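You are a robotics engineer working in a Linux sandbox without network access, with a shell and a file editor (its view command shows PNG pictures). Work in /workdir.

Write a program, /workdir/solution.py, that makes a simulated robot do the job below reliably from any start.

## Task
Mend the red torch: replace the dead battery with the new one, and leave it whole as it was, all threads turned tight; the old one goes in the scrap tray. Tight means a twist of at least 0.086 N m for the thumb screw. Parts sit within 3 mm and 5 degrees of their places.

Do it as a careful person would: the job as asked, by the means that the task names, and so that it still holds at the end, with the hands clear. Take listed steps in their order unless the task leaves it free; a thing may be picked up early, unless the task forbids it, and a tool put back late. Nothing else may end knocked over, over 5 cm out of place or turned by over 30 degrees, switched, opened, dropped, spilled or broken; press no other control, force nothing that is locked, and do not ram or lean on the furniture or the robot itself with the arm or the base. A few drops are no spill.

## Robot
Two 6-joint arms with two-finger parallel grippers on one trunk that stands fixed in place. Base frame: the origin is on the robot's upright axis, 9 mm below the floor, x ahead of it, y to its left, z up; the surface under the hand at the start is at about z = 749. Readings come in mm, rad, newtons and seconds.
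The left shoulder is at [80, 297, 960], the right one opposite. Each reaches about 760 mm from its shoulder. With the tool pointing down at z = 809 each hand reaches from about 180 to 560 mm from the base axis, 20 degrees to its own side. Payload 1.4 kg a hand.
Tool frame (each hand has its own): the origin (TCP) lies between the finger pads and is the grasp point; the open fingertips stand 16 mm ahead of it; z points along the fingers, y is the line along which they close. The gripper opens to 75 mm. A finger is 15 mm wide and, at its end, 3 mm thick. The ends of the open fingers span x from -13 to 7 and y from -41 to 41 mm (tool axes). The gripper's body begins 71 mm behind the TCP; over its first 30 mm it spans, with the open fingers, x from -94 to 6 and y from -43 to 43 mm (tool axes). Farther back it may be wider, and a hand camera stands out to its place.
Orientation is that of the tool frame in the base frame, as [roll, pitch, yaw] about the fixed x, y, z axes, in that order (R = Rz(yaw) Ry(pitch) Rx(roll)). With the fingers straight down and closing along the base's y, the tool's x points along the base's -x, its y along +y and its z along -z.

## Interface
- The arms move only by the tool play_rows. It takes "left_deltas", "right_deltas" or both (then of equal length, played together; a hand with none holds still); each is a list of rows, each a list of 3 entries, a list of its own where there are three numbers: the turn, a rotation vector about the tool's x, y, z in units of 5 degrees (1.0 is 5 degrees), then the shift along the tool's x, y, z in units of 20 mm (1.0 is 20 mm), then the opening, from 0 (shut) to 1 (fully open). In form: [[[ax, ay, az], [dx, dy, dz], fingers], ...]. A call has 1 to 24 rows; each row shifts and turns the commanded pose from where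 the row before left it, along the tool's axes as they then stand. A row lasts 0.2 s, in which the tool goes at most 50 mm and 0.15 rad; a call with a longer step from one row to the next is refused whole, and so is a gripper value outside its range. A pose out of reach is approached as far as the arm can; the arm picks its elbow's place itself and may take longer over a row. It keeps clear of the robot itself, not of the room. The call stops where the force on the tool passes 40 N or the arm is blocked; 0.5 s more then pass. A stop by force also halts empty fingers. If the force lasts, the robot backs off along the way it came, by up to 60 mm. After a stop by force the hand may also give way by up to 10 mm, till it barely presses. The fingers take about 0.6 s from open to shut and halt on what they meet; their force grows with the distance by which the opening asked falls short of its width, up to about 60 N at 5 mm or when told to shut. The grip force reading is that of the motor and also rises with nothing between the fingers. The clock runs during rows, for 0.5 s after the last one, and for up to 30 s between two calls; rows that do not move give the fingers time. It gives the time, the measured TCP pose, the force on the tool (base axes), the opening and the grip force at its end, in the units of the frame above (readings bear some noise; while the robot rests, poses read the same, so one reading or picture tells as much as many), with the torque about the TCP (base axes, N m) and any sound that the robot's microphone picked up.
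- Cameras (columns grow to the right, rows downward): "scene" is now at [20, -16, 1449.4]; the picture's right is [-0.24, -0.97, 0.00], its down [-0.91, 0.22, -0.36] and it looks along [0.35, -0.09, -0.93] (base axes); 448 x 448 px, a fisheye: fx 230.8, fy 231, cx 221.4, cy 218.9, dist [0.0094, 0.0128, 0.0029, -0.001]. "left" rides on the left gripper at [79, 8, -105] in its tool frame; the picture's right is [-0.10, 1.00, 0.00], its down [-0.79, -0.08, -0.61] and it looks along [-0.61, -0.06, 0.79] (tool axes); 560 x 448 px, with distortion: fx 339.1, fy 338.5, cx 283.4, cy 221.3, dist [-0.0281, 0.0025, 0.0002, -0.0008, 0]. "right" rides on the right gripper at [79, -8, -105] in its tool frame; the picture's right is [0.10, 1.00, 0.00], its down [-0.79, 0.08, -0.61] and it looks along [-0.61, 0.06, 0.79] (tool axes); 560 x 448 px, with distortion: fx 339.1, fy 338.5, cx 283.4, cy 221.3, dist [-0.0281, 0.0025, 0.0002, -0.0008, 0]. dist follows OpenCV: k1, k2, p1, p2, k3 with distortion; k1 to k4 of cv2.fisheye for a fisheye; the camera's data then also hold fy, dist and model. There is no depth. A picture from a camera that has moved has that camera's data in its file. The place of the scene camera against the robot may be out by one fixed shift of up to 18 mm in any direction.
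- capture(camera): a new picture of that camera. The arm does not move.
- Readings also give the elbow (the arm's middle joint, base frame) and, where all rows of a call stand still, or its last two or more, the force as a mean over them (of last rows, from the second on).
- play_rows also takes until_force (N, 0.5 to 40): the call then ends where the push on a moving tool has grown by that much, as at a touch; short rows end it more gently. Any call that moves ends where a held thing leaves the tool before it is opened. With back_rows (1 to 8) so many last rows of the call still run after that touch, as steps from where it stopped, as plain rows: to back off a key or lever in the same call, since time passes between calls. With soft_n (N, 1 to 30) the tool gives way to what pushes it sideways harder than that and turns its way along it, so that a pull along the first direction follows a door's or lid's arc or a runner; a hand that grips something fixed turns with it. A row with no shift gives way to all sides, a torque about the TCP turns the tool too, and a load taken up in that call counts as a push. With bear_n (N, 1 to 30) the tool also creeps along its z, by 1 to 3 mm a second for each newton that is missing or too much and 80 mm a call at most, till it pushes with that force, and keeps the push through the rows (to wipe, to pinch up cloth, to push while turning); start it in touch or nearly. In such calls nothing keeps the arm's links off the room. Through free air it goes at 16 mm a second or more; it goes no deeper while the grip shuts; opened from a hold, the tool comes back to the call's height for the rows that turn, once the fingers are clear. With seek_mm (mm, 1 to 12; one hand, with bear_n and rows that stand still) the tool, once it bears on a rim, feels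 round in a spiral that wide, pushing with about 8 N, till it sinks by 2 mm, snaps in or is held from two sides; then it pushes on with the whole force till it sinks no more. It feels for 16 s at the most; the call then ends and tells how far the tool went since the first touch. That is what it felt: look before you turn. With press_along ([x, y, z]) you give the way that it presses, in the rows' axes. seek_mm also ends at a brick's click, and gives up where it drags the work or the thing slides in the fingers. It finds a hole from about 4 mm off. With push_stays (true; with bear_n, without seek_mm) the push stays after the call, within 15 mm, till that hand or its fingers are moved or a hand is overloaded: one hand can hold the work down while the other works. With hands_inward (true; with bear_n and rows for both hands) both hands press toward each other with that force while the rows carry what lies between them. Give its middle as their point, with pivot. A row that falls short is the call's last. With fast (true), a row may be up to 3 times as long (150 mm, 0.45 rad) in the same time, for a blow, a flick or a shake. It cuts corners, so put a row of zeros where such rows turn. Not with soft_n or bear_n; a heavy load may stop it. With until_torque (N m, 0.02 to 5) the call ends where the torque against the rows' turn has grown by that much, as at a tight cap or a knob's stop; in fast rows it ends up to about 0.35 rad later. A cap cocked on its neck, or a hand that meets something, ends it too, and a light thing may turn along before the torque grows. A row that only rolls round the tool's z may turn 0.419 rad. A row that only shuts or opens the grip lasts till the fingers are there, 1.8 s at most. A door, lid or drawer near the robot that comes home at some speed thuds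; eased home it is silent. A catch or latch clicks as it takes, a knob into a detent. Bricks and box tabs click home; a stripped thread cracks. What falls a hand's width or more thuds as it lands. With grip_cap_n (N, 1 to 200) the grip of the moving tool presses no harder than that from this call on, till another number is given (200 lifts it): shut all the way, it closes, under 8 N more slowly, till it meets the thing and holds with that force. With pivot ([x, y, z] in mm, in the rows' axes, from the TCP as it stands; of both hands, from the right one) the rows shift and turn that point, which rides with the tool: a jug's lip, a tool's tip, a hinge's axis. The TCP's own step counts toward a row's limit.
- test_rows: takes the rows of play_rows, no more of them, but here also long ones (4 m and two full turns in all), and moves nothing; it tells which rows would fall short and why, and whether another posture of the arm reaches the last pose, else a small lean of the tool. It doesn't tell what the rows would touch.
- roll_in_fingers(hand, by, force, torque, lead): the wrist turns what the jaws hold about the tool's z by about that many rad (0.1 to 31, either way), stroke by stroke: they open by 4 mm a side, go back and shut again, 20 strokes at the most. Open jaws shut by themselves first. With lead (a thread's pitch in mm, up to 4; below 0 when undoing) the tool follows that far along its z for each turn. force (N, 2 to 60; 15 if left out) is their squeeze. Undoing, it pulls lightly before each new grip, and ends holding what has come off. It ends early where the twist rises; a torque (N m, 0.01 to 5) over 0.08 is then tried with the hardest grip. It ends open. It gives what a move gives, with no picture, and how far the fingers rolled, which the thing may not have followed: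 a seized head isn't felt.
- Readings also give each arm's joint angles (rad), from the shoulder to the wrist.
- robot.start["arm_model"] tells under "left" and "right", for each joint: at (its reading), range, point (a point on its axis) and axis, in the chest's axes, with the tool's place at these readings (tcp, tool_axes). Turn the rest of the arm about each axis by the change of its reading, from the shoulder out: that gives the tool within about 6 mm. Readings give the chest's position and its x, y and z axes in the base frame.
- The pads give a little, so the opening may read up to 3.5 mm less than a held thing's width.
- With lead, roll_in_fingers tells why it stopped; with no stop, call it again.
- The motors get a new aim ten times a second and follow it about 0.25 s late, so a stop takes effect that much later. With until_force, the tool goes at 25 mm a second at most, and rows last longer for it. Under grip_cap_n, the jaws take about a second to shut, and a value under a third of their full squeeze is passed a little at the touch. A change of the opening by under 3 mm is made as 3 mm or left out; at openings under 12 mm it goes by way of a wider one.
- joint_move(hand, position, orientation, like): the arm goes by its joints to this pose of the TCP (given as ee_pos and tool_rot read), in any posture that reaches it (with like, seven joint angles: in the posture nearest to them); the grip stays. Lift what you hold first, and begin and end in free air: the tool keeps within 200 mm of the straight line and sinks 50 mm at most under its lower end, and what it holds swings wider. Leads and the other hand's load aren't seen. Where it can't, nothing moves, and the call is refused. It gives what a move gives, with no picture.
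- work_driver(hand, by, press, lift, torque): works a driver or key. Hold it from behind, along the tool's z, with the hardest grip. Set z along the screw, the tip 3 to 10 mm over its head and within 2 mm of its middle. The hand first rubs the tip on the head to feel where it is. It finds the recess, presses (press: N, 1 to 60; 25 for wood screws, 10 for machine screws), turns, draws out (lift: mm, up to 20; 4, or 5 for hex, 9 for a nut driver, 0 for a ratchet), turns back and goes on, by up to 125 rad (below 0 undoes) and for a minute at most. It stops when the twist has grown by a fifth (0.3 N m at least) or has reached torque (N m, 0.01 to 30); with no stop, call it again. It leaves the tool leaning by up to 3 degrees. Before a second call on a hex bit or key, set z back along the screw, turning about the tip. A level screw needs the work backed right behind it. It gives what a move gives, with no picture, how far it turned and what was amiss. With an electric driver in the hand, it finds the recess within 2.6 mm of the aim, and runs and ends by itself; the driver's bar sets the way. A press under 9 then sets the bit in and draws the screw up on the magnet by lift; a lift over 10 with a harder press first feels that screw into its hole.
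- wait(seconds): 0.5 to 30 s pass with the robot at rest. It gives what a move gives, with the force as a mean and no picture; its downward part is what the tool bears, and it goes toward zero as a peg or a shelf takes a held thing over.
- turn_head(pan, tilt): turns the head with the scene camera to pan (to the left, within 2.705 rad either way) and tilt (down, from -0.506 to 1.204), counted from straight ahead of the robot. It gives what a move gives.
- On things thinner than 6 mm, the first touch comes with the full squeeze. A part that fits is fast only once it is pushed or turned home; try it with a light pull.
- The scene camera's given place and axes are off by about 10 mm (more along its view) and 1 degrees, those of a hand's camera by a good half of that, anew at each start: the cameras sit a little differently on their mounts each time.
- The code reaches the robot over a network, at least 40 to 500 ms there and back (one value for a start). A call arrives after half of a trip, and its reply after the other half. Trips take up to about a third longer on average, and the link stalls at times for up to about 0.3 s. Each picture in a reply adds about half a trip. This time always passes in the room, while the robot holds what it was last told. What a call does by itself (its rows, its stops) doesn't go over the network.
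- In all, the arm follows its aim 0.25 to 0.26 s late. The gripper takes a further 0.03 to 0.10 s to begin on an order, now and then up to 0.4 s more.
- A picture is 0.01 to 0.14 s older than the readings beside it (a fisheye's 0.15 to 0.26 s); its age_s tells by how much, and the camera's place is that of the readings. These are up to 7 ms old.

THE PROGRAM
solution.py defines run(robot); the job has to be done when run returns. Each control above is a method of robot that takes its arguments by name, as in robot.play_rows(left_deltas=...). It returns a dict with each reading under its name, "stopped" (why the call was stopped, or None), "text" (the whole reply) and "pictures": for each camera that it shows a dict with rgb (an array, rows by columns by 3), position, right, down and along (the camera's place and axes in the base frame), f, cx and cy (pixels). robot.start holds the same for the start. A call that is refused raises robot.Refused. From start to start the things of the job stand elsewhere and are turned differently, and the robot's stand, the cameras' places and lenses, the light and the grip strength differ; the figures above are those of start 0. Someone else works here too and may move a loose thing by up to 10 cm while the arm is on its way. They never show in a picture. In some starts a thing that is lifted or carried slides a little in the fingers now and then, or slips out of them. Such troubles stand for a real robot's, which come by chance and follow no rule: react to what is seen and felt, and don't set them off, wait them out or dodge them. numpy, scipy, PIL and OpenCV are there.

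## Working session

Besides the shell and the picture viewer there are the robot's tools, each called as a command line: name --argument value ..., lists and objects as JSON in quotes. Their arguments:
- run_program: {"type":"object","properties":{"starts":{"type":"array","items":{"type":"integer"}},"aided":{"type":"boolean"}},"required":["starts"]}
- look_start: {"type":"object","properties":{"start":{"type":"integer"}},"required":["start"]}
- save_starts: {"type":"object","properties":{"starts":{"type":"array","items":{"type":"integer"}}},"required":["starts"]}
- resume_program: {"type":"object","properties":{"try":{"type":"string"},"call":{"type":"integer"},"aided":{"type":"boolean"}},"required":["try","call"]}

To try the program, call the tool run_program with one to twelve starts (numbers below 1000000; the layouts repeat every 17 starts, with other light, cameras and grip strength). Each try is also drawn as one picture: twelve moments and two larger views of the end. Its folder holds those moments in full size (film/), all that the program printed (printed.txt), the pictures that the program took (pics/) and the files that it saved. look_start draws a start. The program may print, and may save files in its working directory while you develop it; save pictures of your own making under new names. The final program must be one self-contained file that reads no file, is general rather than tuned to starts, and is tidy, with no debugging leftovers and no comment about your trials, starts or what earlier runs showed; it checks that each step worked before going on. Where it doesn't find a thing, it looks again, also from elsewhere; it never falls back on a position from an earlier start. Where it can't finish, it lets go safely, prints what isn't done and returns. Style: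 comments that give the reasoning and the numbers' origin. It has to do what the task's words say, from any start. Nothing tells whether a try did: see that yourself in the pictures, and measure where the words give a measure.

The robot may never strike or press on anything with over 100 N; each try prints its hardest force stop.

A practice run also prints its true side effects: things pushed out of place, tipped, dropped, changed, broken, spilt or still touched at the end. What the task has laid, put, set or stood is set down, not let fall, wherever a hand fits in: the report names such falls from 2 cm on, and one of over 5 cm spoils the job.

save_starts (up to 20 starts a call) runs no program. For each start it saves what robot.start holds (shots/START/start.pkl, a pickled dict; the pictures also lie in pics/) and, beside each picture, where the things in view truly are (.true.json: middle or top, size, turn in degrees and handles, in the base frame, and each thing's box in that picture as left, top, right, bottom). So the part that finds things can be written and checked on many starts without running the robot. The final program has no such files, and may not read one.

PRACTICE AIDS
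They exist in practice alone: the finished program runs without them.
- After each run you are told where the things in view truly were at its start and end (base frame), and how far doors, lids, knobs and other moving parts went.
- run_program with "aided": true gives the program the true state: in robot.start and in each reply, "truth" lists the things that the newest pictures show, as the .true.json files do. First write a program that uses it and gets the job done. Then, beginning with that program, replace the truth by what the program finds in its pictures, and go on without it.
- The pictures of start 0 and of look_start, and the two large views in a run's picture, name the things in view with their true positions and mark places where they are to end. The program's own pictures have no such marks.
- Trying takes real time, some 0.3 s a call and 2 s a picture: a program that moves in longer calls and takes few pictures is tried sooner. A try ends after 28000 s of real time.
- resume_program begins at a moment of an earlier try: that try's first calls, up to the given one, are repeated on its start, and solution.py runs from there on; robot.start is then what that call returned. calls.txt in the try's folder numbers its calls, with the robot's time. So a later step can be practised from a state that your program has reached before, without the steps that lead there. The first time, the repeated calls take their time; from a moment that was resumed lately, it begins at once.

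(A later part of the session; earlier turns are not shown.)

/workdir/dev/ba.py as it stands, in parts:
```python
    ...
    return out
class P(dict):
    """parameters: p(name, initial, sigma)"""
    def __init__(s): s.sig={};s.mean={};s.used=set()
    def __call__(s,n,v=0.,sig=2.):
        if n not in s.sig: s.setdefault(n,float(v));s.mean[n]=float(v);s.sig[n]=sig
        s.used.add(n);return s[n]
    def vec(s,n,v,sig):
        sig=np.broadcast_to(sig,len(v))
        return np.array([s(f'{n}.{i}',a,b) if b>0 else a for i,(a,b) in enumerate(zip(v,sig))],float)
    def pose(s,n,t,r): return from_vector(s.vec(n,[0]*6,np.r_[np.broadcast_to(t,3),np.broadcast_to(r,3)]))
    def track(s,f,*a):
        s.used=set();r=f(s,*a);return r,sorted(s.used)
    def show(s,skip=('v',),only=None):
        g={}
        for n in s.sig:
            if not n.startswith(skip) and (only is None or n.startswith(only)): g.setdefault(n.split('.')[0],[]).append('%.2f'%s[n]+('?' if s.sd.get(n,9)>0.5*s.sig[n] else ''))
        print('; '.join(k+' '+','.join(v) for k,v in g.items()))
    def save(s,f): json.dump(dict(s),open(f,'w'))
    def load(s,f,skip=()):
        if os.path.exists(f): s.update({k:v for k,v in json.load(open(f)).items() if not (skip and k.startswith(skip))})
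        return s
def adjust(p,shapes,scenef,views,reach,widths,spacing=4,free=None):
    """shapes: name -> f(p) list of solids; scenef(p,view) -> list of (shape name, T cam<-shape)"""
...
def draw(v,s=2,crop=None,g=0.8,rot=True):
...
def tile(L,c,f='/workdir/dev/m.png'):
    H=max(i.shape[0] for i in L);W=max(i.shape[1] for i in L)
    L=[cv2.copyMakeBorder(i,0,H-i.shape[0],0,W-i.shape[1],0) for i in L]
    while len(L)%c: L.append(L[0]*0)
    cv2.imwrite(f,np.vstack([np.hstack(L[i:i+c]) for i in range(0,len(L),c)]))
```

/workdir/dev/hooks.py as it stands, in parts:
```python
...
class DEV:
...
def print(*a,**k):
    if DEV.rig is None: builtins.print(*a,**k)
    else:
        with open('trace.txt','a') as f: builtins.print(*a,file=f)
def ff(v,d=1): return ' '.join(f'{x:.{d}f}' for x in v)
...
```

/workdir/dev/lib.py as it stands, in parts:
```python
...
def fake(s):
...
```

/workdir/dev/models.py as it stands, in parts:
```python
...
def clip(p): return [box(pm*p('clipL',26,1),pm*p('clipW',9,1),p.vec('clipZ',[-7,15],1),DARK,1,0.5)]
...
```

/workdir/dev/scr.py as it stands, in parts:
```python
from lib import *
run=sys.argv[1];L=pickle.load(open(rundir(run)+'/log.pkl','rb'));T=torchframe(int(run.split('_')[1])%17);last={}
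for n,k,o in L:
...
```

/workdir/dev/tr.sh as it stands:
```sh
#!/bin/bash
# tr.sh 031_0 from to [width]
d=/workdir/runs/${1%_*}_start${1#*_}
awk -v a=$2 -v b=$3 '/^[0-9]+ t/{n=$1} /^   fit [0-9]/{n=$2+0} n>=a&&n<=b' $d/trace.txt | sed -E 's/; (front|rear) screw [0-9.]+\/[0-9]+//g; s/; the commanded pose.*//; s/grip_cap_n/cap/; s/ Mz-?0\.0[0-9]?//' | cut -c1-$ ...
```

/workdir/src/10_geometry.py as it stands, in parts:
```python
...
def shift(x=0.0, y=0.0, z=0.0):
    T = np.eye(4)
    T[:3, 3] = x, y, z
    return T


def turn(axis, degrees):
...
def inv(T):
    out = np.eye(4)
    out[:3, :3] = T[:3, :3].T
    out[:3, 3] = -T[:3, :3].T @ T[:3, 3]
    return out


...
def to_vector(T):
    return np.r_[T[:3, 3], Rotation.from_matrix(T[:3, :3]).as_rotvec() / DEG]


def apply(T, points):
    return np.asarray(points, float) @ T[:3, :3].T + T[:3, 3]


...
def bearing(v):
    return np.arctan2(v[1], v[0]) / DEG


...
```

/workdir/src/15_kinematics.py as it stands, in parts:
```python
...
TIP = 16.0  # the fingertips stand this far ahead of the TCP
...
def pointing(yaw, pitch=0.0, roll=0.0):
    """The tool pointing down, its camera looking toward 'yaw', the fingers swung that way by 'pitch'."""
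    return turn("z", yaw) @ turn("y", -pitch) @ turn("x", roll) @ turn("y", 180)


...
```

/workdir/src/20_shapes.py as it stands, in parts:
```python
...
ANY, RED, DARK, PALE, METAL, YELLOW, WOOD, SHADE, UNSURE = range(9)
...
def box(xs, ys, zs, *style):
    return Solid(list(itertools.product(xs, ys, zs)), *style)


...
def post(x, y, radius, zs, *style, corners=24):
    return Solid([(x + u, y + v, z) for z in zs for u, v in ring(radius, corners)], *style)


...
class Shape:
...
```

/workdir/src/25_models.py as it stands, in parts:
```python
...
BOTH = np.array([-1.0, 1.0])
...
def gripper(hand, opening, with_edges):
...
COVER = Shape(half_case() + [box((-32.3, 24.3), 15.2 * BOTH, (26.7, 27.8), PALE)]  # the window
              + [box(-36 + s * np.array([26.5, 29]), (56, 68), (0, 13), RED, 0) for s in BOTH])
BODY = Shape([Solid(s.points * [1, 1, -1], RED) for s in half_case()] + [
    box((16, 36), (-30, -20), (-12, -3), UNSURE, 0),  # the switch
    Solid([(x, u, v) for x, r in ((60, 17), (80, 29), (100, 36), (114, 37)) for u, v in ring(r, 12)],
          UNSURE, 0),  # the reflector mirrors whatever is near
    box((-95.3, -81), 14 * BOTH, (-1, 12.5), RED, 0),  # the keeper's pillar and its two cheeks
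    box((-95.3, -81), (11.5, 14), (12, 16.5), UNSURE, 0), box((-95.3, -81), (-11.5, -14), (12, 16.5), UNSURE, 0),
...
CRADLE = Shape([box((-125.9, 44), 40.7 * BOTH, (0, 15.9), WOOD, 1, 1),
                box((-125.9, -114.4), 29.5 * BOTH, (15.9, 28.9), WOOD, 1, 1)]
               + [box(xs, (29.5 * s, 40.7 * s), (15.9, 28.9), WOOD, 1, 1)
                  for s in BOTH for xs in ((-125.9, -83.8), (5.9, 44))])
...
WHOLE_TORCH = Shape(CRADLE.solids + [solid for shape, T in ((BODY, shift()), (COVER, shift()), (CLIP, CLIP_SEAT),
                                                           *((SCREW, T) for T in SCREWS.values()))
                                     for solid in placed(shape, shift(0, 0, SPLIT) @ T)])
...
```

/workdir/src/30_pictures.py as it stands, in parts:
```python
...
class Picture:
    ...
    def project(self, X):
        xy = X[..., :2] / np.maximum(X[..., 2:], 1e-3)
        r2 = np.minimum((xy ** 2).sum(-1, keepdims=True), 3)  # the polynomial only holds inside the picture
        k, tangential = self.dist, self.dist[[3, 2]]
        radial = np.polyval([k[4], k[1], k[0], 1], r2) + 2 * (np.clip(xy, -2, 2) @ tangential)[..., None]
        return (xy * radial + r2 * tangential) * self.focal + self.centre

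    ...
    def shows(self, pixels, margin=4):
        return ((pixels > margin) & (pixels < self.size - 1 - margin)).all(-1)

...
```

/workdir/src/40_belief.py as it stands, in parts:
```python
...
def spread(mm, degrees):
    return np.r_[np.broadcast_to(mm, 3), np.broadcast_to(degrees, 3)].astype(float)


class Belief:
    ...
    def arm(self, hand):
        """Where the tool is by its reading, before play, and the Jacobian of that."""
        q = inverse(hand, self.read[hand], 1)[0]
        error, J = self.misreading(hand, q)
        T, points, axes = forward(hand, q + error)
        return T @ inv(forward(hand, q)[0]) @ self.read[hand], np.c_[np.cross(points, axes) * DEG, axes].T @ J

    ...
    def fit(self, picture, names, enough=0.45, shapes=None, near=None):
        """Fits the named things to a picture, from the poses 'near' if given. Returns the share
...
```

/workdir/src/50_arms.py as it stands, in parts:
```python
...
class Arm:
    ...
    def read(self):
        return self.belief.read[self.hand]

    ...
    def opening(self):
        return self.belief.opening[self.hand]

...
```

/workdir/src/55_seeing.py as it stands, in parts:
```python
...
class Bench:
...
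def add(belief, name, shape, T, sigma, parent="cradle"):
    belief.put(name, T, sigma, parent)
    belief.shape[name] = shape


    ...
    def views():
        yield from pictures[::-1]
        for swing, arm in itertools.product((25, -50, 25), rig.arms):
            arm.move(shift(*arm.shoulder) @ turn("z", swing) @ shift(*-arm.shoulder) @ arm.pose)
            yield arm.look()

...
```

```bash
cd /workdir/dev && python3 - <<'E'
s=open('ba.py').read()
i=s.index('class P(dict)')
open('ba2.py','w').write('from lib import *\n'+s[i:])
E
cat > fit_block.py <<'E'
from ba2 import *
def block(p):
    h=p('H',22,6);a=p('a',32,5);w=p('w',12,4)
    return [box(a*BOTH,w*BOTH,(0,h),WOOD,1,1)]+[post(p(f'hx{s:.0f}',21*s,3),p(f'hy{s:.0f}',0,2),p('hr',2.6,1),(h-1,h+.05),SHADE,2,corners=16) for s in BOTH]+[post(0,0,p('sr',4.5,1),(h-1,h+p('sh',1,1)),METAL,1,corners=16)]
shapes=dict(block=block,cradle=lambda p:WHOLE_TORCH.solids)
VS=views('046_0')
for v in VS:
    v.b.fit(v.pic,['cradle','body','cover','clip'])
    v.o=round(v.b.opening[v.h]);shapes[f'g{v.h}{v.o}']=lambda p,o=v.o,h=v.h:gripper(h,o,False).solids
    v.C=v.b.pose('cradle',v.h+' camera');v.G=v.b.pose(v.h,v.h+' camera')
def scene(p,v):
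    T=v.G@p.pose(f'v{v.i}',.7,.2)@inv(v.G)@v.C
    return [(f'g{v.h}{v.o}',v.G),('block',T@shift(-209,95)@p.pose('P',[4,4,0],[0,0,1])),('cradle',T)]
p=P()
for reach,w in ((20,[10,7,5]),(14,[7,5,4]),(10,[5,4,3]),(7,[3,2,2]),(5,[2,1.5]),(4,[1.5,1,1])): adjust(p,shapes,scene,VS,reach,w)
p.show()
L=[]
for v in VS:
    c=v.pic.project(apply(v.scene[1][1],[0,0,15])).astype(int);x0=int(np.clip(c[0]-95,0,370));y0=int(np.clip(c[1]-85,0,278))
    L.append(draw(v,2.2,(x0,y0,x0+190,y0+170)))
tile(L[:6],3)
E
python3 fit_block.py | grep -v '  fit'
```

```text
reach 20 n 1950 wrms 0.811 meanW 0.733
reach 14 n 2119 wrms 0.520 meanW 0.834
reach 10 n 2163 wrms 0.471 meanW 0.819
reach 7 n 2169 wrms 0.407 meanW 0.782
reach 5 n 2169 wrms 0.356 meanW 0.753
reach 4 n 2173 wrms 0.265 meanW 0.711
H 29.37; a 40.05; w 14.97; hx-1 -25.01; hy-1 0.01; hr 2.81; hx1 25.05; hy1 -0.05; sr 3.48; sh 0.87; P -0.30,0.08,0.03
```

View /workdir/dev/m.png

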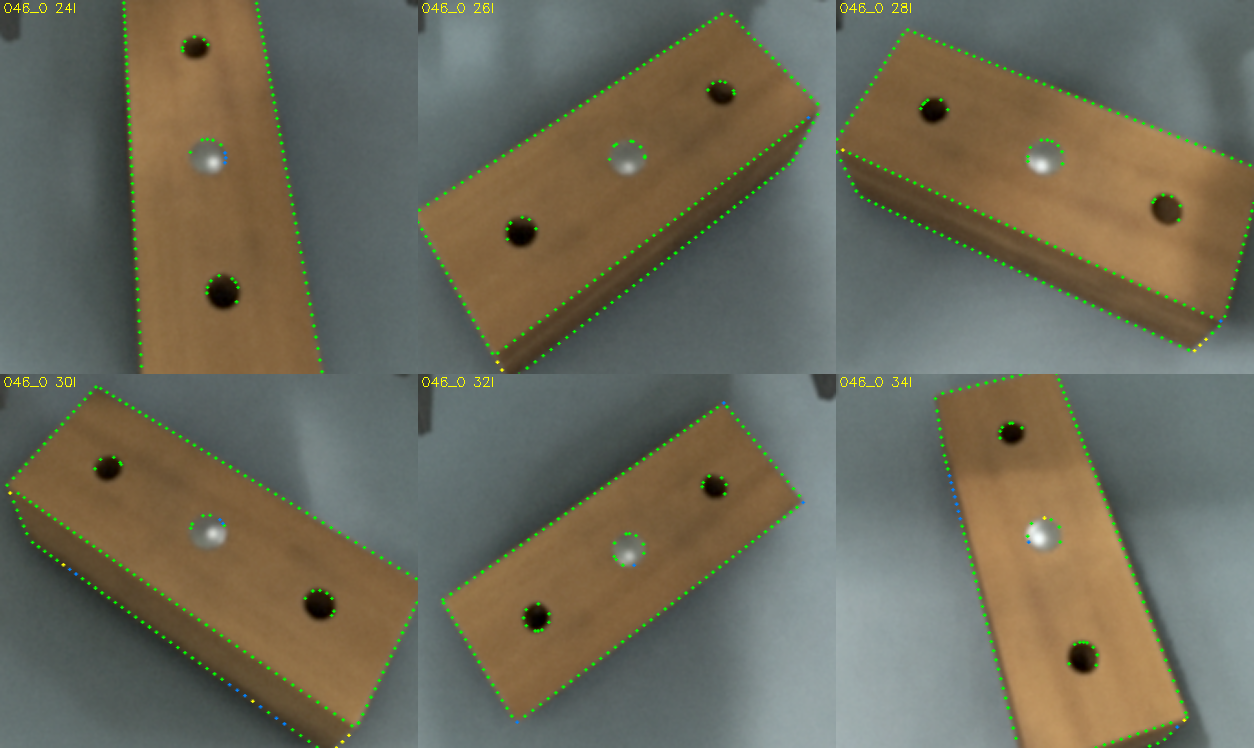

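```bash
cd /workdir/dev && ls ../runs | tr '\n' ' '; cat > t.py <<'E'
from lib import *
DEV.verbose=False
BLOCK=Shape([box(40*BOTH,15*BOTH,(0,29.6),WOOD,1,1)]+[post(25*s,0,2.8,(29.62,29.66),SHADE,2,corners=16) for s in BOTH])
for d in sorted(glob.glob('../runs/030_*')+glob.glob('../runs/031_*')+glob.glob('../runs/028_*')):
    r=d.split('/')[-1].replace('start','')
    try: VS=views(r)[:10]
    except Exception as e: print(r,e);continue
    out=[]
    for v in VS:
        b=v.b
        if 'body' not in b.shape: continue
        b.fit(v.pic,['cradle','body','cover','clip'])
        add(b,'block',BLOCK,shift(-209.3,95),spread([4,4,.3],[.1,.1,3]))
        s=b.fit(v.pic,['block'])
        if s>.45: out.append(f"{v.i}{v.h[0]} {s:.2f} {ff(to_vector(b.pose('block'))[[0,1,5]])}")
    print(r,' | '.join(out))
E
python3 t.py
```

```text
002_start1 003_start0 004_start0 005_start0 006_start0 007_start0 008_start0 009_start0 010_start0 011_start0 012_start0 013_start0 014_start0 015_start0 016_start0 017_start0 018_start0 019_start0 020_start0 021_start0 022_start0 023_start0 024_start0 024_start10 025_start0 025_start2 026_start2 026_start3 026_start5 026_start7 027_start0 028_start0 029_start0 030_start0 030_start10 030_start2 030_start5 031_start0 031_start10 031_start2 032_start0 033_start10 034_start10 035_start10 036_start10 037_start10 038_start10 039_start10 040_start10 041_start10 042_start10 043_start10 044_start10 045_start10 046_start0 028_0 
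030_0 1l 0.99 -209.7 95.6 -0.0 | 5r 0.92 -210.2 94.8 -0.3 | 7r 0.92 -210.6 95.7 -0.5 | 9r 0.99 -209.3 94.9 -0.4 | 14l 0.96 -209.9 94.8 0.1
030_10 1l 0.96 -210.4 94.7 -0.1 | 2r 0.85 -210.4 94.0 -0.3 | 5r 0.78 -210.4 94.6 0.9 | 7r 0.96 -210.3 95.1 -0.4 | 9r 0.67 -209.8 95.1 -0.0 | 14l 0.99 -209.4 93.8 0.2
030_2 1l 0.96 -210.0 94.4 0.1 | 2r 0.93 -209.6 94.8 -0.4 | 5r 0.94 -209.0 94.6 0.1 | 7r 0.93 -209.5 95.4 -0.4 | 9r 0.98 -209.3 95.0 -0.3 | 14l 0.99 -209.4 94.3 -0.2
030_5 1l 1.00 -209.1 95.3 -0.1 | 5r 0.96 -211.1 97.5 -0.0 | 7r 0.93 -209.3 95.0 -0.2 | 9r 0.99 -209.4 95.1 -0.5 | 14l 0.98 -209.5 94.8 -0.1
031_0 1l 0.99 -209.7 95.6 -0.0 | 5r 0.93 -210.4 95.5 -0.1 | 7r 0.93 -210.3 95.6 -0.5 | 9r 0.99 -209.4 95.1 -0.5 | 14l 0.95 -209.7 94.9 0.0
031_10 1l 0.96 -210.4 94.7 -0.1 | 2r 0.85 -210.4 94.0 -0.3 | 5r 0.69 -210.2 94.4 0.6 | 7r 0.99 -210.3 95.0 -0.5 | 9r 0.66 -209.7 95.1 -0.3 | 14l 0.98 -209.4 93.8 0.2
031_2 1l 0.96 -210.0 94.4 0.1 | 2r 0.93 -209.6 94.8 -0.4 | 5r 0.95 -209.1 94.7 0.0 | 7r 0.95 -209.4 95.2 -0.2 | 9r 0.98 -209.4 95.1 -0.3 | 14l 0.99 -209.4 94.3 -0.2
```

```bash
cd /workdir/dev && ./tr.sh 040_10 60 110 150 | head -60; tail -32 ../runs/040_start10/solution.py | cut -c1-200 | grep -v RESUME=
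```

```text
67 t234 L2  tip[-109.8 5.6 100.5] r[-69.0 0.4 -1.6] push[0.2 -0.2 0.3] o30.6 g0 
68 t236 L3  tip[-100.1 2.4 111.1] r[-69.8 1.8 -1.0] push[0.1 0.0 -0.4] o39.4 g0 
   fit 69l 0.82 z2.2 cradle 0.89/182 [1.1 0.1 0.6 0.1 -0.2 0.0]; body 0.87/105; cover 0.93/207; clip 0.25/87
70 t238 L3  tip[-101.8 -0.3 74.1] r[-69.6 1.5 -1.0] push[0.1 0.3 0.1] o39.4 g0 
71 t241 L2 cap=20 tip[-101.9 -0.1 72.5] r[-69.4 1.3 -0.9] push[-0.0 -0.3 0.8] o16.7 g19 
72 t244 L14  tip[-101.8 -0.3 72.8] r[-30.2 0.4 -1.7] push[0.1 -0.0 0.6] Mz-0.13 o16.7 g18 
73 t248 L10  tip[-101.8 0.9 89.1] r[0.4 -0.0 -1.6] push[-0.1 0.1 0.3] o16.7 g18 
74 t250 L6  tip[-91.9 9.7 120.7] r[0.5 1.8 0.7] push[0.2 -0.1 0.7] o16.7 g18 
   fit 75l 0.91 z4.1 cradle 0.92/185 [-1.1 0.3 2.1 0.2 -0.3 0.1]; body 0.89/27; cover 0.88/128; clip 0.95/59
    true thumb screw -92.0 10.1 108.0 yaw 168 tilt 1 85 131
    true thumb screw 39.7 0.3 62.0 yaw 129 tilt 0 40 85
== SNAP 75 rear screw (26 s)
76 t252 L4  tip[-111.8 -81.0 117.7] r[0.4 1.4 -0.2] push[0.1 0.3 1.0] o16.7 g18 
77 t254 L3  tip[-109.1 -80.3 45.0] r[0.4 1.6 0.8] push[-0.1 -0.2 -0.1] o16.7 g18 
78 t255 L2  tip[-108.9 -80.9 44.4] r[0.3 1.5 0.6] push[0.1 0.0 0.0] o39.8 g0 
79 t257 L3  tip[-108.6 -79.0 119.6] r[0.3 1.4 0.7] push[0.1 -0.1 -0.2] o39.8 g0 
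   > front screw right 0 -7.95 224.05
80 t260 L12  tip[-349.9 -66.1 227.1] r[73.9 15.3 0.3] push[0.3 0.1 -1.4] o74.8 g0 
81 t264 R17  tip[40.3 -1.5 107.8] r[-7.7 -0.6 -1.2] push[0.6 -0.3 0.8] o39.8 g0 
   fit 82r 0.90 z2.0 cradle 0.86/77 [-0.5 -0.3 0.1 -0.0 -0.1 0.1]; body 0.76/35; cover 0.94/312; clip 1.00/30
83 t267 R3  tip[36.9 0.8 74.9] r[-7.7 -0.0 -0.1] push[-0.0 -0.0 0.2] o39.8 g0 
84 t268 R1  tip[38.2 -0.7 73.0] r[-7.7 -0.3 -0.4] push[0.4 -0.1 0.8] o39.8 g0 
85 t269 R1  tip[39.4 0.7 74.3] r[-8.1 -0.0 -0.1] push[-0.1 -0.2 0.3] o39.8 g0 
86 t272 R2 cap=20 tip[39.0 1.0 76.1] r[-8.1 -0.0 -0.1] push[-0.3 0.1 -0.6] o17.0 g18 
87 t275 R14  tip[38.8 -0.7 75.6] r[32.2 -0.5 -0.4] push[-0.1 0.4 -0.5] o17.0 g18 
88 t278 R10  tip[39.7 -0.1 90.2] r[62.3 -0.5 0.1] push[0.0 0.2 -0.3] o17.0 g18 
89 t280 R6  tip[39.3 -1.3 123.9] r[62.2 -0.6 0.1] push[0.2 0.2 0.3] o17.0 g18 
   fit 90r 0.91 z2.0 cradle 0.92/68 [-0.1 -0.6 -0.6 -0.2 -0.0 0.1]; body 0.94/94; cover 0.88/261; clip 0.95/76
    true thumb screw -145.7 -166.3 7.0 yaw -144 tilt 79 -8 21
    true thumb screw 40.7 0.2 111.0 yaw -161 tilt 0 88 134
== SNAP 90 front screw (55 s)
91 t283 R4  tip[40.6 -88.6 127.0] r[62.2 -0.3 0.5] push[-0.3 -0.2 -1.7] o17.0 g18 
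92 t285 R4  tip[38.6 -91.8 49.3] r[62.2 -0.4 -0.1] push[-0.1 0.1 0.1] o17.0 g18 
93 t286 R2  tip[38.6 -93.1 48.2] r[62.2 -0.6 -0.1] push[0.1 0.1 0.8] o39.8 g0 
94 t288 R4  tip[39.9 -93.0 125.8] r[62.2 -0.7 0.1] push[-0.1 0.1 -0.6] o39.8 g0 
95 t290 R8  tip[201.9 -121.4 225.5] r[84.2 14.9 -0.2] push[-0.2 0.2 -0.6] o74.8 g0 
96 t295 L17  tip[-201.4 101.8 117.1] r[63.7 9.7 -0.4] push[-0.1 0.8 -1.1] o74.8 g0 
   fit 97l 0.85 z2.5 cradle 0.83/109 [1.6 -0.5 -0.5 -0.2 0.2 0.1]; body 0.87/32; cover 0.77/61; clip 0.97/57
98 t298 L7  tip[-193.8 96.0 115.5] r[23.0 7.7 6.7] push[-0.0 0.1 -0.6] o74.8 g0 
   fit 99l 0.86 z1.2 cradle 0.76/114 [-0.2 -0.5 -0.5 -0.2 0.1 -0.0]; body 1.00/24; cover 0.95/64; clip 0.00/0
100 t302 L12  tip[-213.5 105.5 111.9] r[104.0 7.2 -6.4] push[-0.0 0.2 0.5] o74.8 g0 
   fit 101l 0.84 z1.7 cradle 0.00/0 [-1.3 0.5 -1.1 0.1 0.2 0.0]; body 0.67/3; cover 0.88/28; clip 0.78/8
   > plan cover ('right', (180, 0, 0), (0, 0), 28, '-140 -150 0')
102 t307 L16  tip[-351.8 -69.7 221.8] r[73.9 15.4 0.3] push[0.1 -0.7 1.9] o74.8 g0 
103 t311 R14  tip[-0.4 -0.6 113.6] r[-179.7 0.4 0.9] push[0.3 0.4 -0.3] o74.8 g0 
   fit 104r 0.87 z2.3 cradle 0.76/140 [1.2 -0.1 0.0 0.0 0.0 0.1]; body 0.77/40; cover 0.94/214; clip 0.98/49
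105 t313 R2  tip[-1.1 0.3 84.7] r[-179.8 0.2 0.3] push[0.1 -0.0 -0.0] o74.8 g0 
   fit 106r 0.77 z1.5 cradle 0.61/137 [0.4 -0.3 0.2 0.0 0.0 0.1]; body 0.95/40; cover 0.81/305; clip 0.85/28
107 t316 R4  tip[-1.5 0.4 45.0] r[-179.8 0.2 0.3] push[0.1 0.0 -0.1] o74.8 g0 
108 t317 R1  tip[-1.3 -0.0 44.9] r[-179.8 0.1 0.4] push[0.1 0.1 -0.1] o74.8 g0 
109 t318 R1  tip[-0.9 0.7 44.9] r[-179.4 0.2 0.4] push[0.0 0.0 -0.0] o74.8 g0 
110 t320 R2 cap=30 tip[-0.6 0.2 44.8] r[-179.6 0.1 0.5] push[0.0 0.1 -0.0] o55.8 g31 
== SNAP 110 b (79 s)
            T=inv(DEV.torch)@shift(*t['centre']);print('    true',t['name'],ff(T[:3,3]),'yaw',round(wrap(t.get('yaw',0)-yaw_of(DEV.torch))),'tilt',t.get('tilt'),ff(np.array(t.get('foot_top_z',[0,0]))-
def run(robot):
    rig=DEV.rig=Rig(robot);DEV.log.append(('start',{},dict(robot.start)))
    try:
        if RESUME: dev_resume(rig,RESUME)
        dev_truth(robot.start)
        main(rig,rig.belief,rig.left,rig.right)
    except Exception as e: builtins.print("FAILED",repr(e));print(traceback.format_exc()[-900:])
    finally: dev_snap('end');dev_save()
LEANS=(0,)
def tr(tag):
    s='';L=DEV.rig.left
    for t in DEV.rig.readings.get('truth') or []:
        if 'centre' in t and 'screw' in t['name'] and apply(inv(DEV.torch),t['centre'])[0]<-30: s+=f" rear z{t['foot_top_z'][0]-DEV.torch[2,3]:.0f} yaw{t['yaw']:.0f} t{t['tilt']}"
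        if t['name']=='case cover': s+=f" cover {ff(np.array(t['foot_top_z'])-DEV.torch[2,3],0)} t{t['tilt']}"
    print(DEV.n,tag,f'z{apply(L.pose,TIP*UP)[2]:.1f} push{L.push[2]:.1f} twist',ff(L.strain()[0][5:]*STIFFNESS[5],2),s,DEV.rig.sounds)
def main(rig,b,L,R):
    for n,x in (('rear screw',-120),('front screw',40)):
        k=Knob(rig,n);a=k.arm;k.approach(k.low);a.grip(0,20)
        a.press(k.tool(k.low+40,0),0*UP);a.press(k.tool(k.low+70,15),0*UP);a.press(k.tool(k.low+70,50),0*UP);see(a,*SCREWS);dev_true('screw');dev_snap(n)
        T=shift(x-SCREWS[n][0,3],-90,0)@a.pose;a.move(T);a.move(raised(T,-75));a.grip(40);a.move(T)
    for n in SCREWS: b.shape[n]=Shape([post(0,0,.1,(10,11),UNSURE,0)])
    globals()['TINY']=b.shape['front screw'];b.shape['rear screw']=TINY
    for sw,d in ((0,160),(-40,160),(40,160)):
        go(L,L.view(np.array([-209,95,20.]),d,swing=sw),75);see(L)
    move = reach_for(rig, "cover")[0]
    arm = move.arm
    take_hold(move, "cover");dev_snap('b')
    T=arm.pose
    for h in (8,12,16,20,25,30): arm.press(raised(T, h), 0 * UP, 4);dev_true('body','cover')
    arm.look()
```

```bash
cd /workdir/dev && cat > fit_holes.py <<'E'
from ba2 import *
DEV.verbose=False
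def cover(p):
    return COVER.solids+[post(p(f'hx{i}',x,2),p(f'hy{i}',0,2),p(f'hr{i}',2.6,1),(27.72,27.76),SHADE,2,corners=16) for i,x in enumerate((40,-102))]
def screw(p):
    return [post(0,0,p('R',8.85,.3),(p('z0',36,1),45),METAL,1,.5),post(0,0,p('r',2,.3),(p('tip',0,2),p('z0',36,1)),METAL,corners=12)]
shapes=dict(cover=cover,cradle=lambda p:CRADLE.solids,body=lambda p:BODY.solids,screw=screw)
VS=views('040_10',[75,82,90,97,104,106])
for v in VS:
    v.b.fit(v.pic,['cradle','body','cover','clip'])
    v.o=round(v.b.opening[v.h]);shapes[f'g{v.h}{v.o}']=lambda p,o=v.o,h=v.h:gripper(h,o,False).solids
    v.C={n:v.b.pose(n,v.h+' camera') for n in ('cradle','body','cover')};v.G=v.b.pose(v.h,v.h+' camera')
def scene(p,v):
    T=v.G@p.pose(f'v{v.i}',.7,.2)@inv(v.G)
    return [(f'g{v.h}{v.o}',v.G)]+[(n,T@C) for n,C in v.C.items()]+([('screw',v.G@shift(-1,0,12)@p.pose(f's{v.i}',[1.5,.2,2],[.5,2,0])@turn('y',180)@shift(0,0,-41))] if v.i in (75,90) else [])
p=P()
for reach,w in ((10,[5,4,3]),(7,[3,2,2]),(5,[2,1.5]),(4,[1.5,1,1])): adjust(p,shapes,scene,VS,reach,w,2)
p.show()
L=[]
for v in VS:
    for x in (40,-102):
        c=v.pic.project(apply(v.scene[3][1],[x,0,38 if v.i in (75,90) else 28]))
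        if v.pic.shows(c):
            c=c.astype(int);x0=int(np.clip(c[0]-45,0,470));y0=int(np.clip(c[1]-50,0,328))
            L.append(draw(v,3.4,(x0,y0,x0+90,y0+120)))
tile(L[:8],4)
E
python3 fit_holes.py
```

```text
reach 10 n 5272 wrms 0.577 meanW 0.684
reach 7 n 5268 wrms 0.493 meanW 0.642
reach 5 n 5269 wrms 0.441 meanW 0.604
reach 4 n 5269 wrms 0.367 meanW 0.533
hx0 39.93; hy0 -0.05; hr0 2.55; hx1 -102.04; hy1 -0.12; hr1 2.47; R 8.84; z0 35.84; r 1.91?; tip 0.53?; s75 1.43?,0.00?,-0.44?,-0.28?,-0.26?; s90 -0.82,0.07?,1.21?,-0.19?,-1.48
```

View /workdir/dev/m.png

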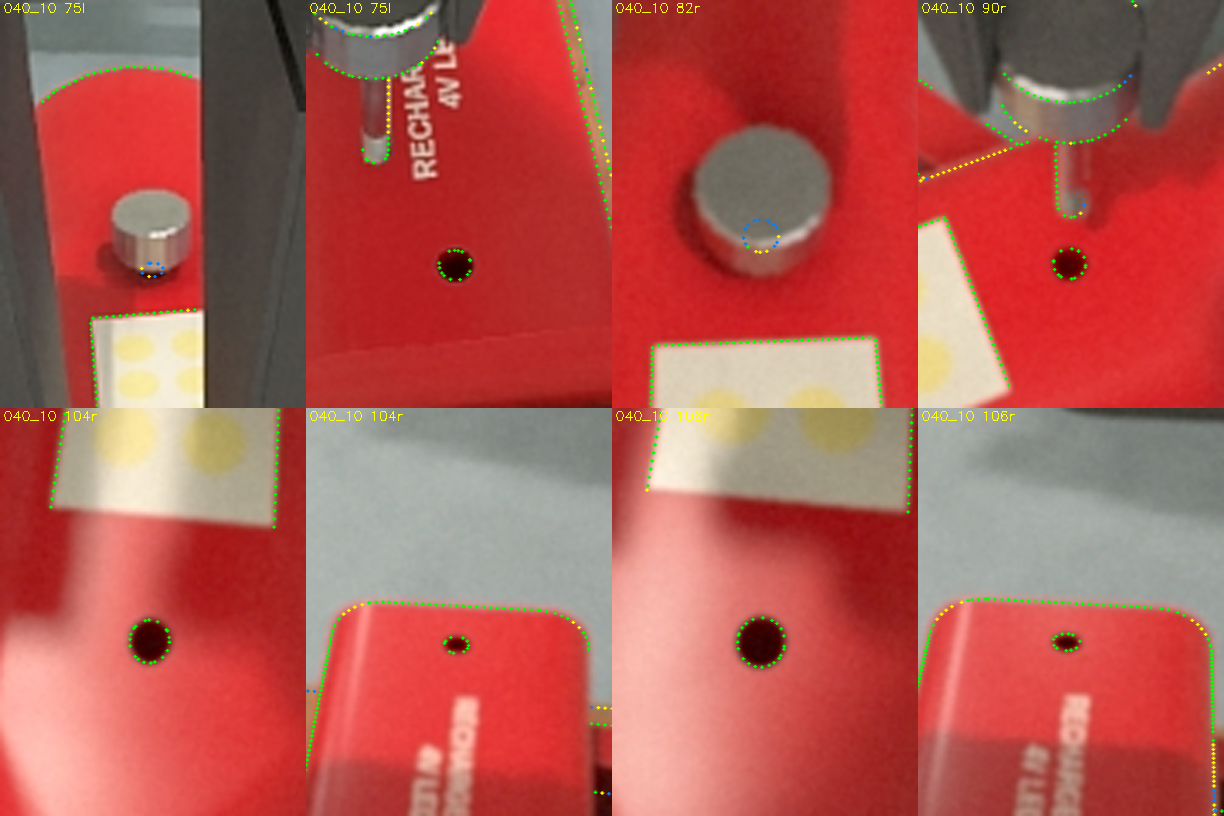

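```bash
cd /workdir/dev && cat > t.py <<'E'
from lib import *
def rng(arm,p,lean,hs,need=8):
    yaws=bearing(np.array(p)-arm.shoulder)+np.arange(-116,117,4.)
    room=np.min([arm.room(np.array([shift(*p)@shift(0,0,h)@pointing(y,lean)@shift(1,0,4-TIP) for y in yaws])) for h in hs],0)
    barred=np.flatnonzero(np.r_[True,room<need,True]);return 4*max(np.diff(barred).max()-2,0)
for s in range(17):
    rig=fake(s);L,R=rig.arms
    f=lambda a,p,ls:' '.join(f'{rng(a,p,l,(0,45)):3d}' for l in ls)
    print(f'{s:2d}','L sh',ff(L.shoulder,0).ljust(15),'front L',f(L,(40,0,76),(0,8,15,24,32)),'R',f(R,(40,0,76),(0,15)),'| rear L',f(L,(-102,0,76),(0,8,15,24)),'| blk L',f(L,(-185,95,44),(0,8,15,24,32)),'/',f(L,(-235,95,44),(0,8,15,24)),'R',f(R,(-185,95,44),(24,40)))
E
python3 t.py
```

```text
 0 L sh -346 -197 211   front L 224 224 216 208 192 R   0   0 | rear L 232 224 216 200 | blk L 232 224 216 200 192 / 232 224 216 200 R   0   0
 1 L sh -372 -195 228   front L 224 216 216 208 192 R   0   0 | rear L 232 224 216 200 | blk L 232 224 216 200 192 / 232 224 216 200 R   0   0
 2 L sh -481 -103 216   front L   0   0   0 112 136 R   0   0 | rear L 224 224 216 200 | blk L 232 224 216 200 192 / 232 224 216 200 R   0   0
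 3 L sh -392 -154 214   front L  72 216 216 192 184 R   0   0 | rear L 232 224 216 200 | blk L 232 224 216 200  72 / 232 224 216  92 R   0   0
 4 L sh -468 -131 218   front L   0   0   0 128 144 R   0   0 | rear L 224 224 216 200 | blk L 232 224 216 200 192 / 232 224 216 200 R   0   0
 5 L sh -330 -114 224   front L 224 224 216 200 192 R   0   0 | rear L 232 224 108  44 | blk L 232 224  80  32  20 /  80  40  12  12 R   0   0
 6 L sh -476 -106 223   front L   0   0   0 128 144 R   0  64 | rear L 224 224 216 200 | blk L 232 224 216 200 192 / 232 224 216 200 R   0  56
 7 L sh -421 -84 216    front L  56 216 216 192 184 R   0 120 | rear L 232 224 216 200 | blk L 232 224 216 200  48 / 232 224 216  36 R   0  48
 8 L sh -351 -91 222    front L 224 224 216 200 192 R   0  40 | rear L 232 224 108  56 | blk L 232 224  64  28  16 /  68   0   0   4 R   0   0
 9 L sh -367 -124 229   front L 224 224 216 208 192 R  16 168 | rear L 232 224 216 112 | blk L 232 224 216  60  36 / 232 224  76  32 R   0   0
10 L sh -426 -334 220   front L   0   0   0   0  88 R 224 216 | rear L  68 216 216 192 | blk L  44 216 216 192 184 /  92 216 216 208 R   0  80
11 L sh -388 -207 225   front L  52 216 216 192 184 R   0   0 | rear L 232 224 216 200 | blk L 232 224 216 200 192 / 232 224 216 200 R   0   0
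12 L sh -468 -132 220   front L   0   0   0 128 144 R   0   0 | rear L 224 224 216 200 | blk L 232 224 216 200 192 / 232 224 216 200 R   0   0
13 L sh -465 -94 230    front L   4   0 128 152 160 R   0   0 | rear L 232 224 216 200 | blk L 232 224 216 200 192 / 232 224 216  84 R   0  16
14 L sh -424 -130 221   front L  40 216 200 184 176 R   0   0 | rear L 232 224 216 200 | blk L 232 224 216 200  76 / 232 224 216  80 R   0   0
15 L sh -494 -83 225    front L   0   0   0 104 128 R   0   0 | rear L 224 224 216 200 | blk L 232 224 216 200 192 / 232 224 216 200 R   0   0
16 L sh -401 -106 217   front L 100 216 216 200 184 R   0   0 | rear L 232 224 216 200 | blk L 232 224 216  88  48 / 232 224 216  40 R   0   0
```

```bash
cd /workdir && grep -h -o "'stopped': [^}]*" runs/0[34]*/trace.txt | sed -E 's/[0-9]+/N/g' | cut -c1-200 | sort | uniq -c; grep -h -B2 "left the" runs/0[34]*/trace.txt | cut -c1-170 | head -24; grep -h -o "'heard': [^}]*" runs/0[234]*/trace.txt | cut -c1-100 | sort | uniq -c
```

```text
      2 'stopped': 'stopped in row N (left hand): the held thing left the tool; the commanded pose is now the measured one'
      1 'stopped': 'stopped in row N (right hand): the held thing left the tool; the commanded pose is now the measured one'
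   fit 70l 0.80 z3.6 cradle 0.81/226 [-0.5 -0.8 -1.3 -0.0 0.2 -0.2]; body 0.55/94; cover 0.93/163; clip 0.75/87; front screw 1.00/3; rear screw 1.00/45
   > height 2.56
71 t238 L23 fast=True grip_cap_n=20 tip[-88.7 18.2 70.3] r[99.5 2.5 -1.1] push[-19.9 5.7 8.9] Mz-0.03 o0.0 g31 {'stopped': 'stopped in row 10 (left hand): the held thing 
--
  File "solution.py", line 985, in play
    raise Trouble(f"the {self.hand} arm stopped: {reply['stopped'] or 'out of reach'}")
<run_path>.Trouble: the left arm stopped: stopped in row 10 (left hand): the held thing left the tool; the commanded pose is now the measured one
--
240 t439 R1  tip[13.5 -148.3 19.8] r[90.4 6.7 -1.1] push[-0.4 0.1 0.1] Mz-0.04 o74.9 g0 
241 t440 R2 grip_cap_n=50 tip[13.8 -149.0 19.5] r[90.4 6.7 -0.8] push[-0.1 0.0 0.2] Mz-0.02 o43.7 g54 
242 t442 R2  tip[14.5 -143.3 72.4] r[90.3 8.3 -0.9] push[0.2 -0.1 -4.0] Mz0.0 o0.0 g42 {'stopped': 'stopped in row 2 (right hand): the held thing left the tool; the comma
--
  File "solution.py", line 988, in play
    raise Trouble(f"the {self.hand} arm stopped: {reply['stopped'] or 'out of reach'}")
<run_path>.Trouble: the right arm stopped: stopped in row 2 (right hand): the held thing left the tool; the commanded pose is now the measured one
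--
83 t261 L4  tip[-97.6 8.6 70.4] r[53.5 -0.9 -7.4] push[1.3 -0.6 -3.3] Mz-0.16 o16.0 g51 
      rear 41.0 77.0 4 twist 0.08
84 t263 L5  tip[-92.1 10.0 68.3] r[59.2 -0.8 -8.8] push[0.6 -0.8 0.4] Mz-0.01 o0.0 g38 {'stopped': 'stopped in row 3 (left hand): the held thing left the tool; the comman
--
  File "solution.py", line 988, in play
    raise Trouble(f"the {self.hand} arm stopped: {reply['stopped'] or 'out of reach'}")
<run_path>.Trouble: the left arm stopped: stopped in row 3 (left hand): the held thing left the tool; the commanded pose is now the measured one
      5 'heard': 'pop'
```

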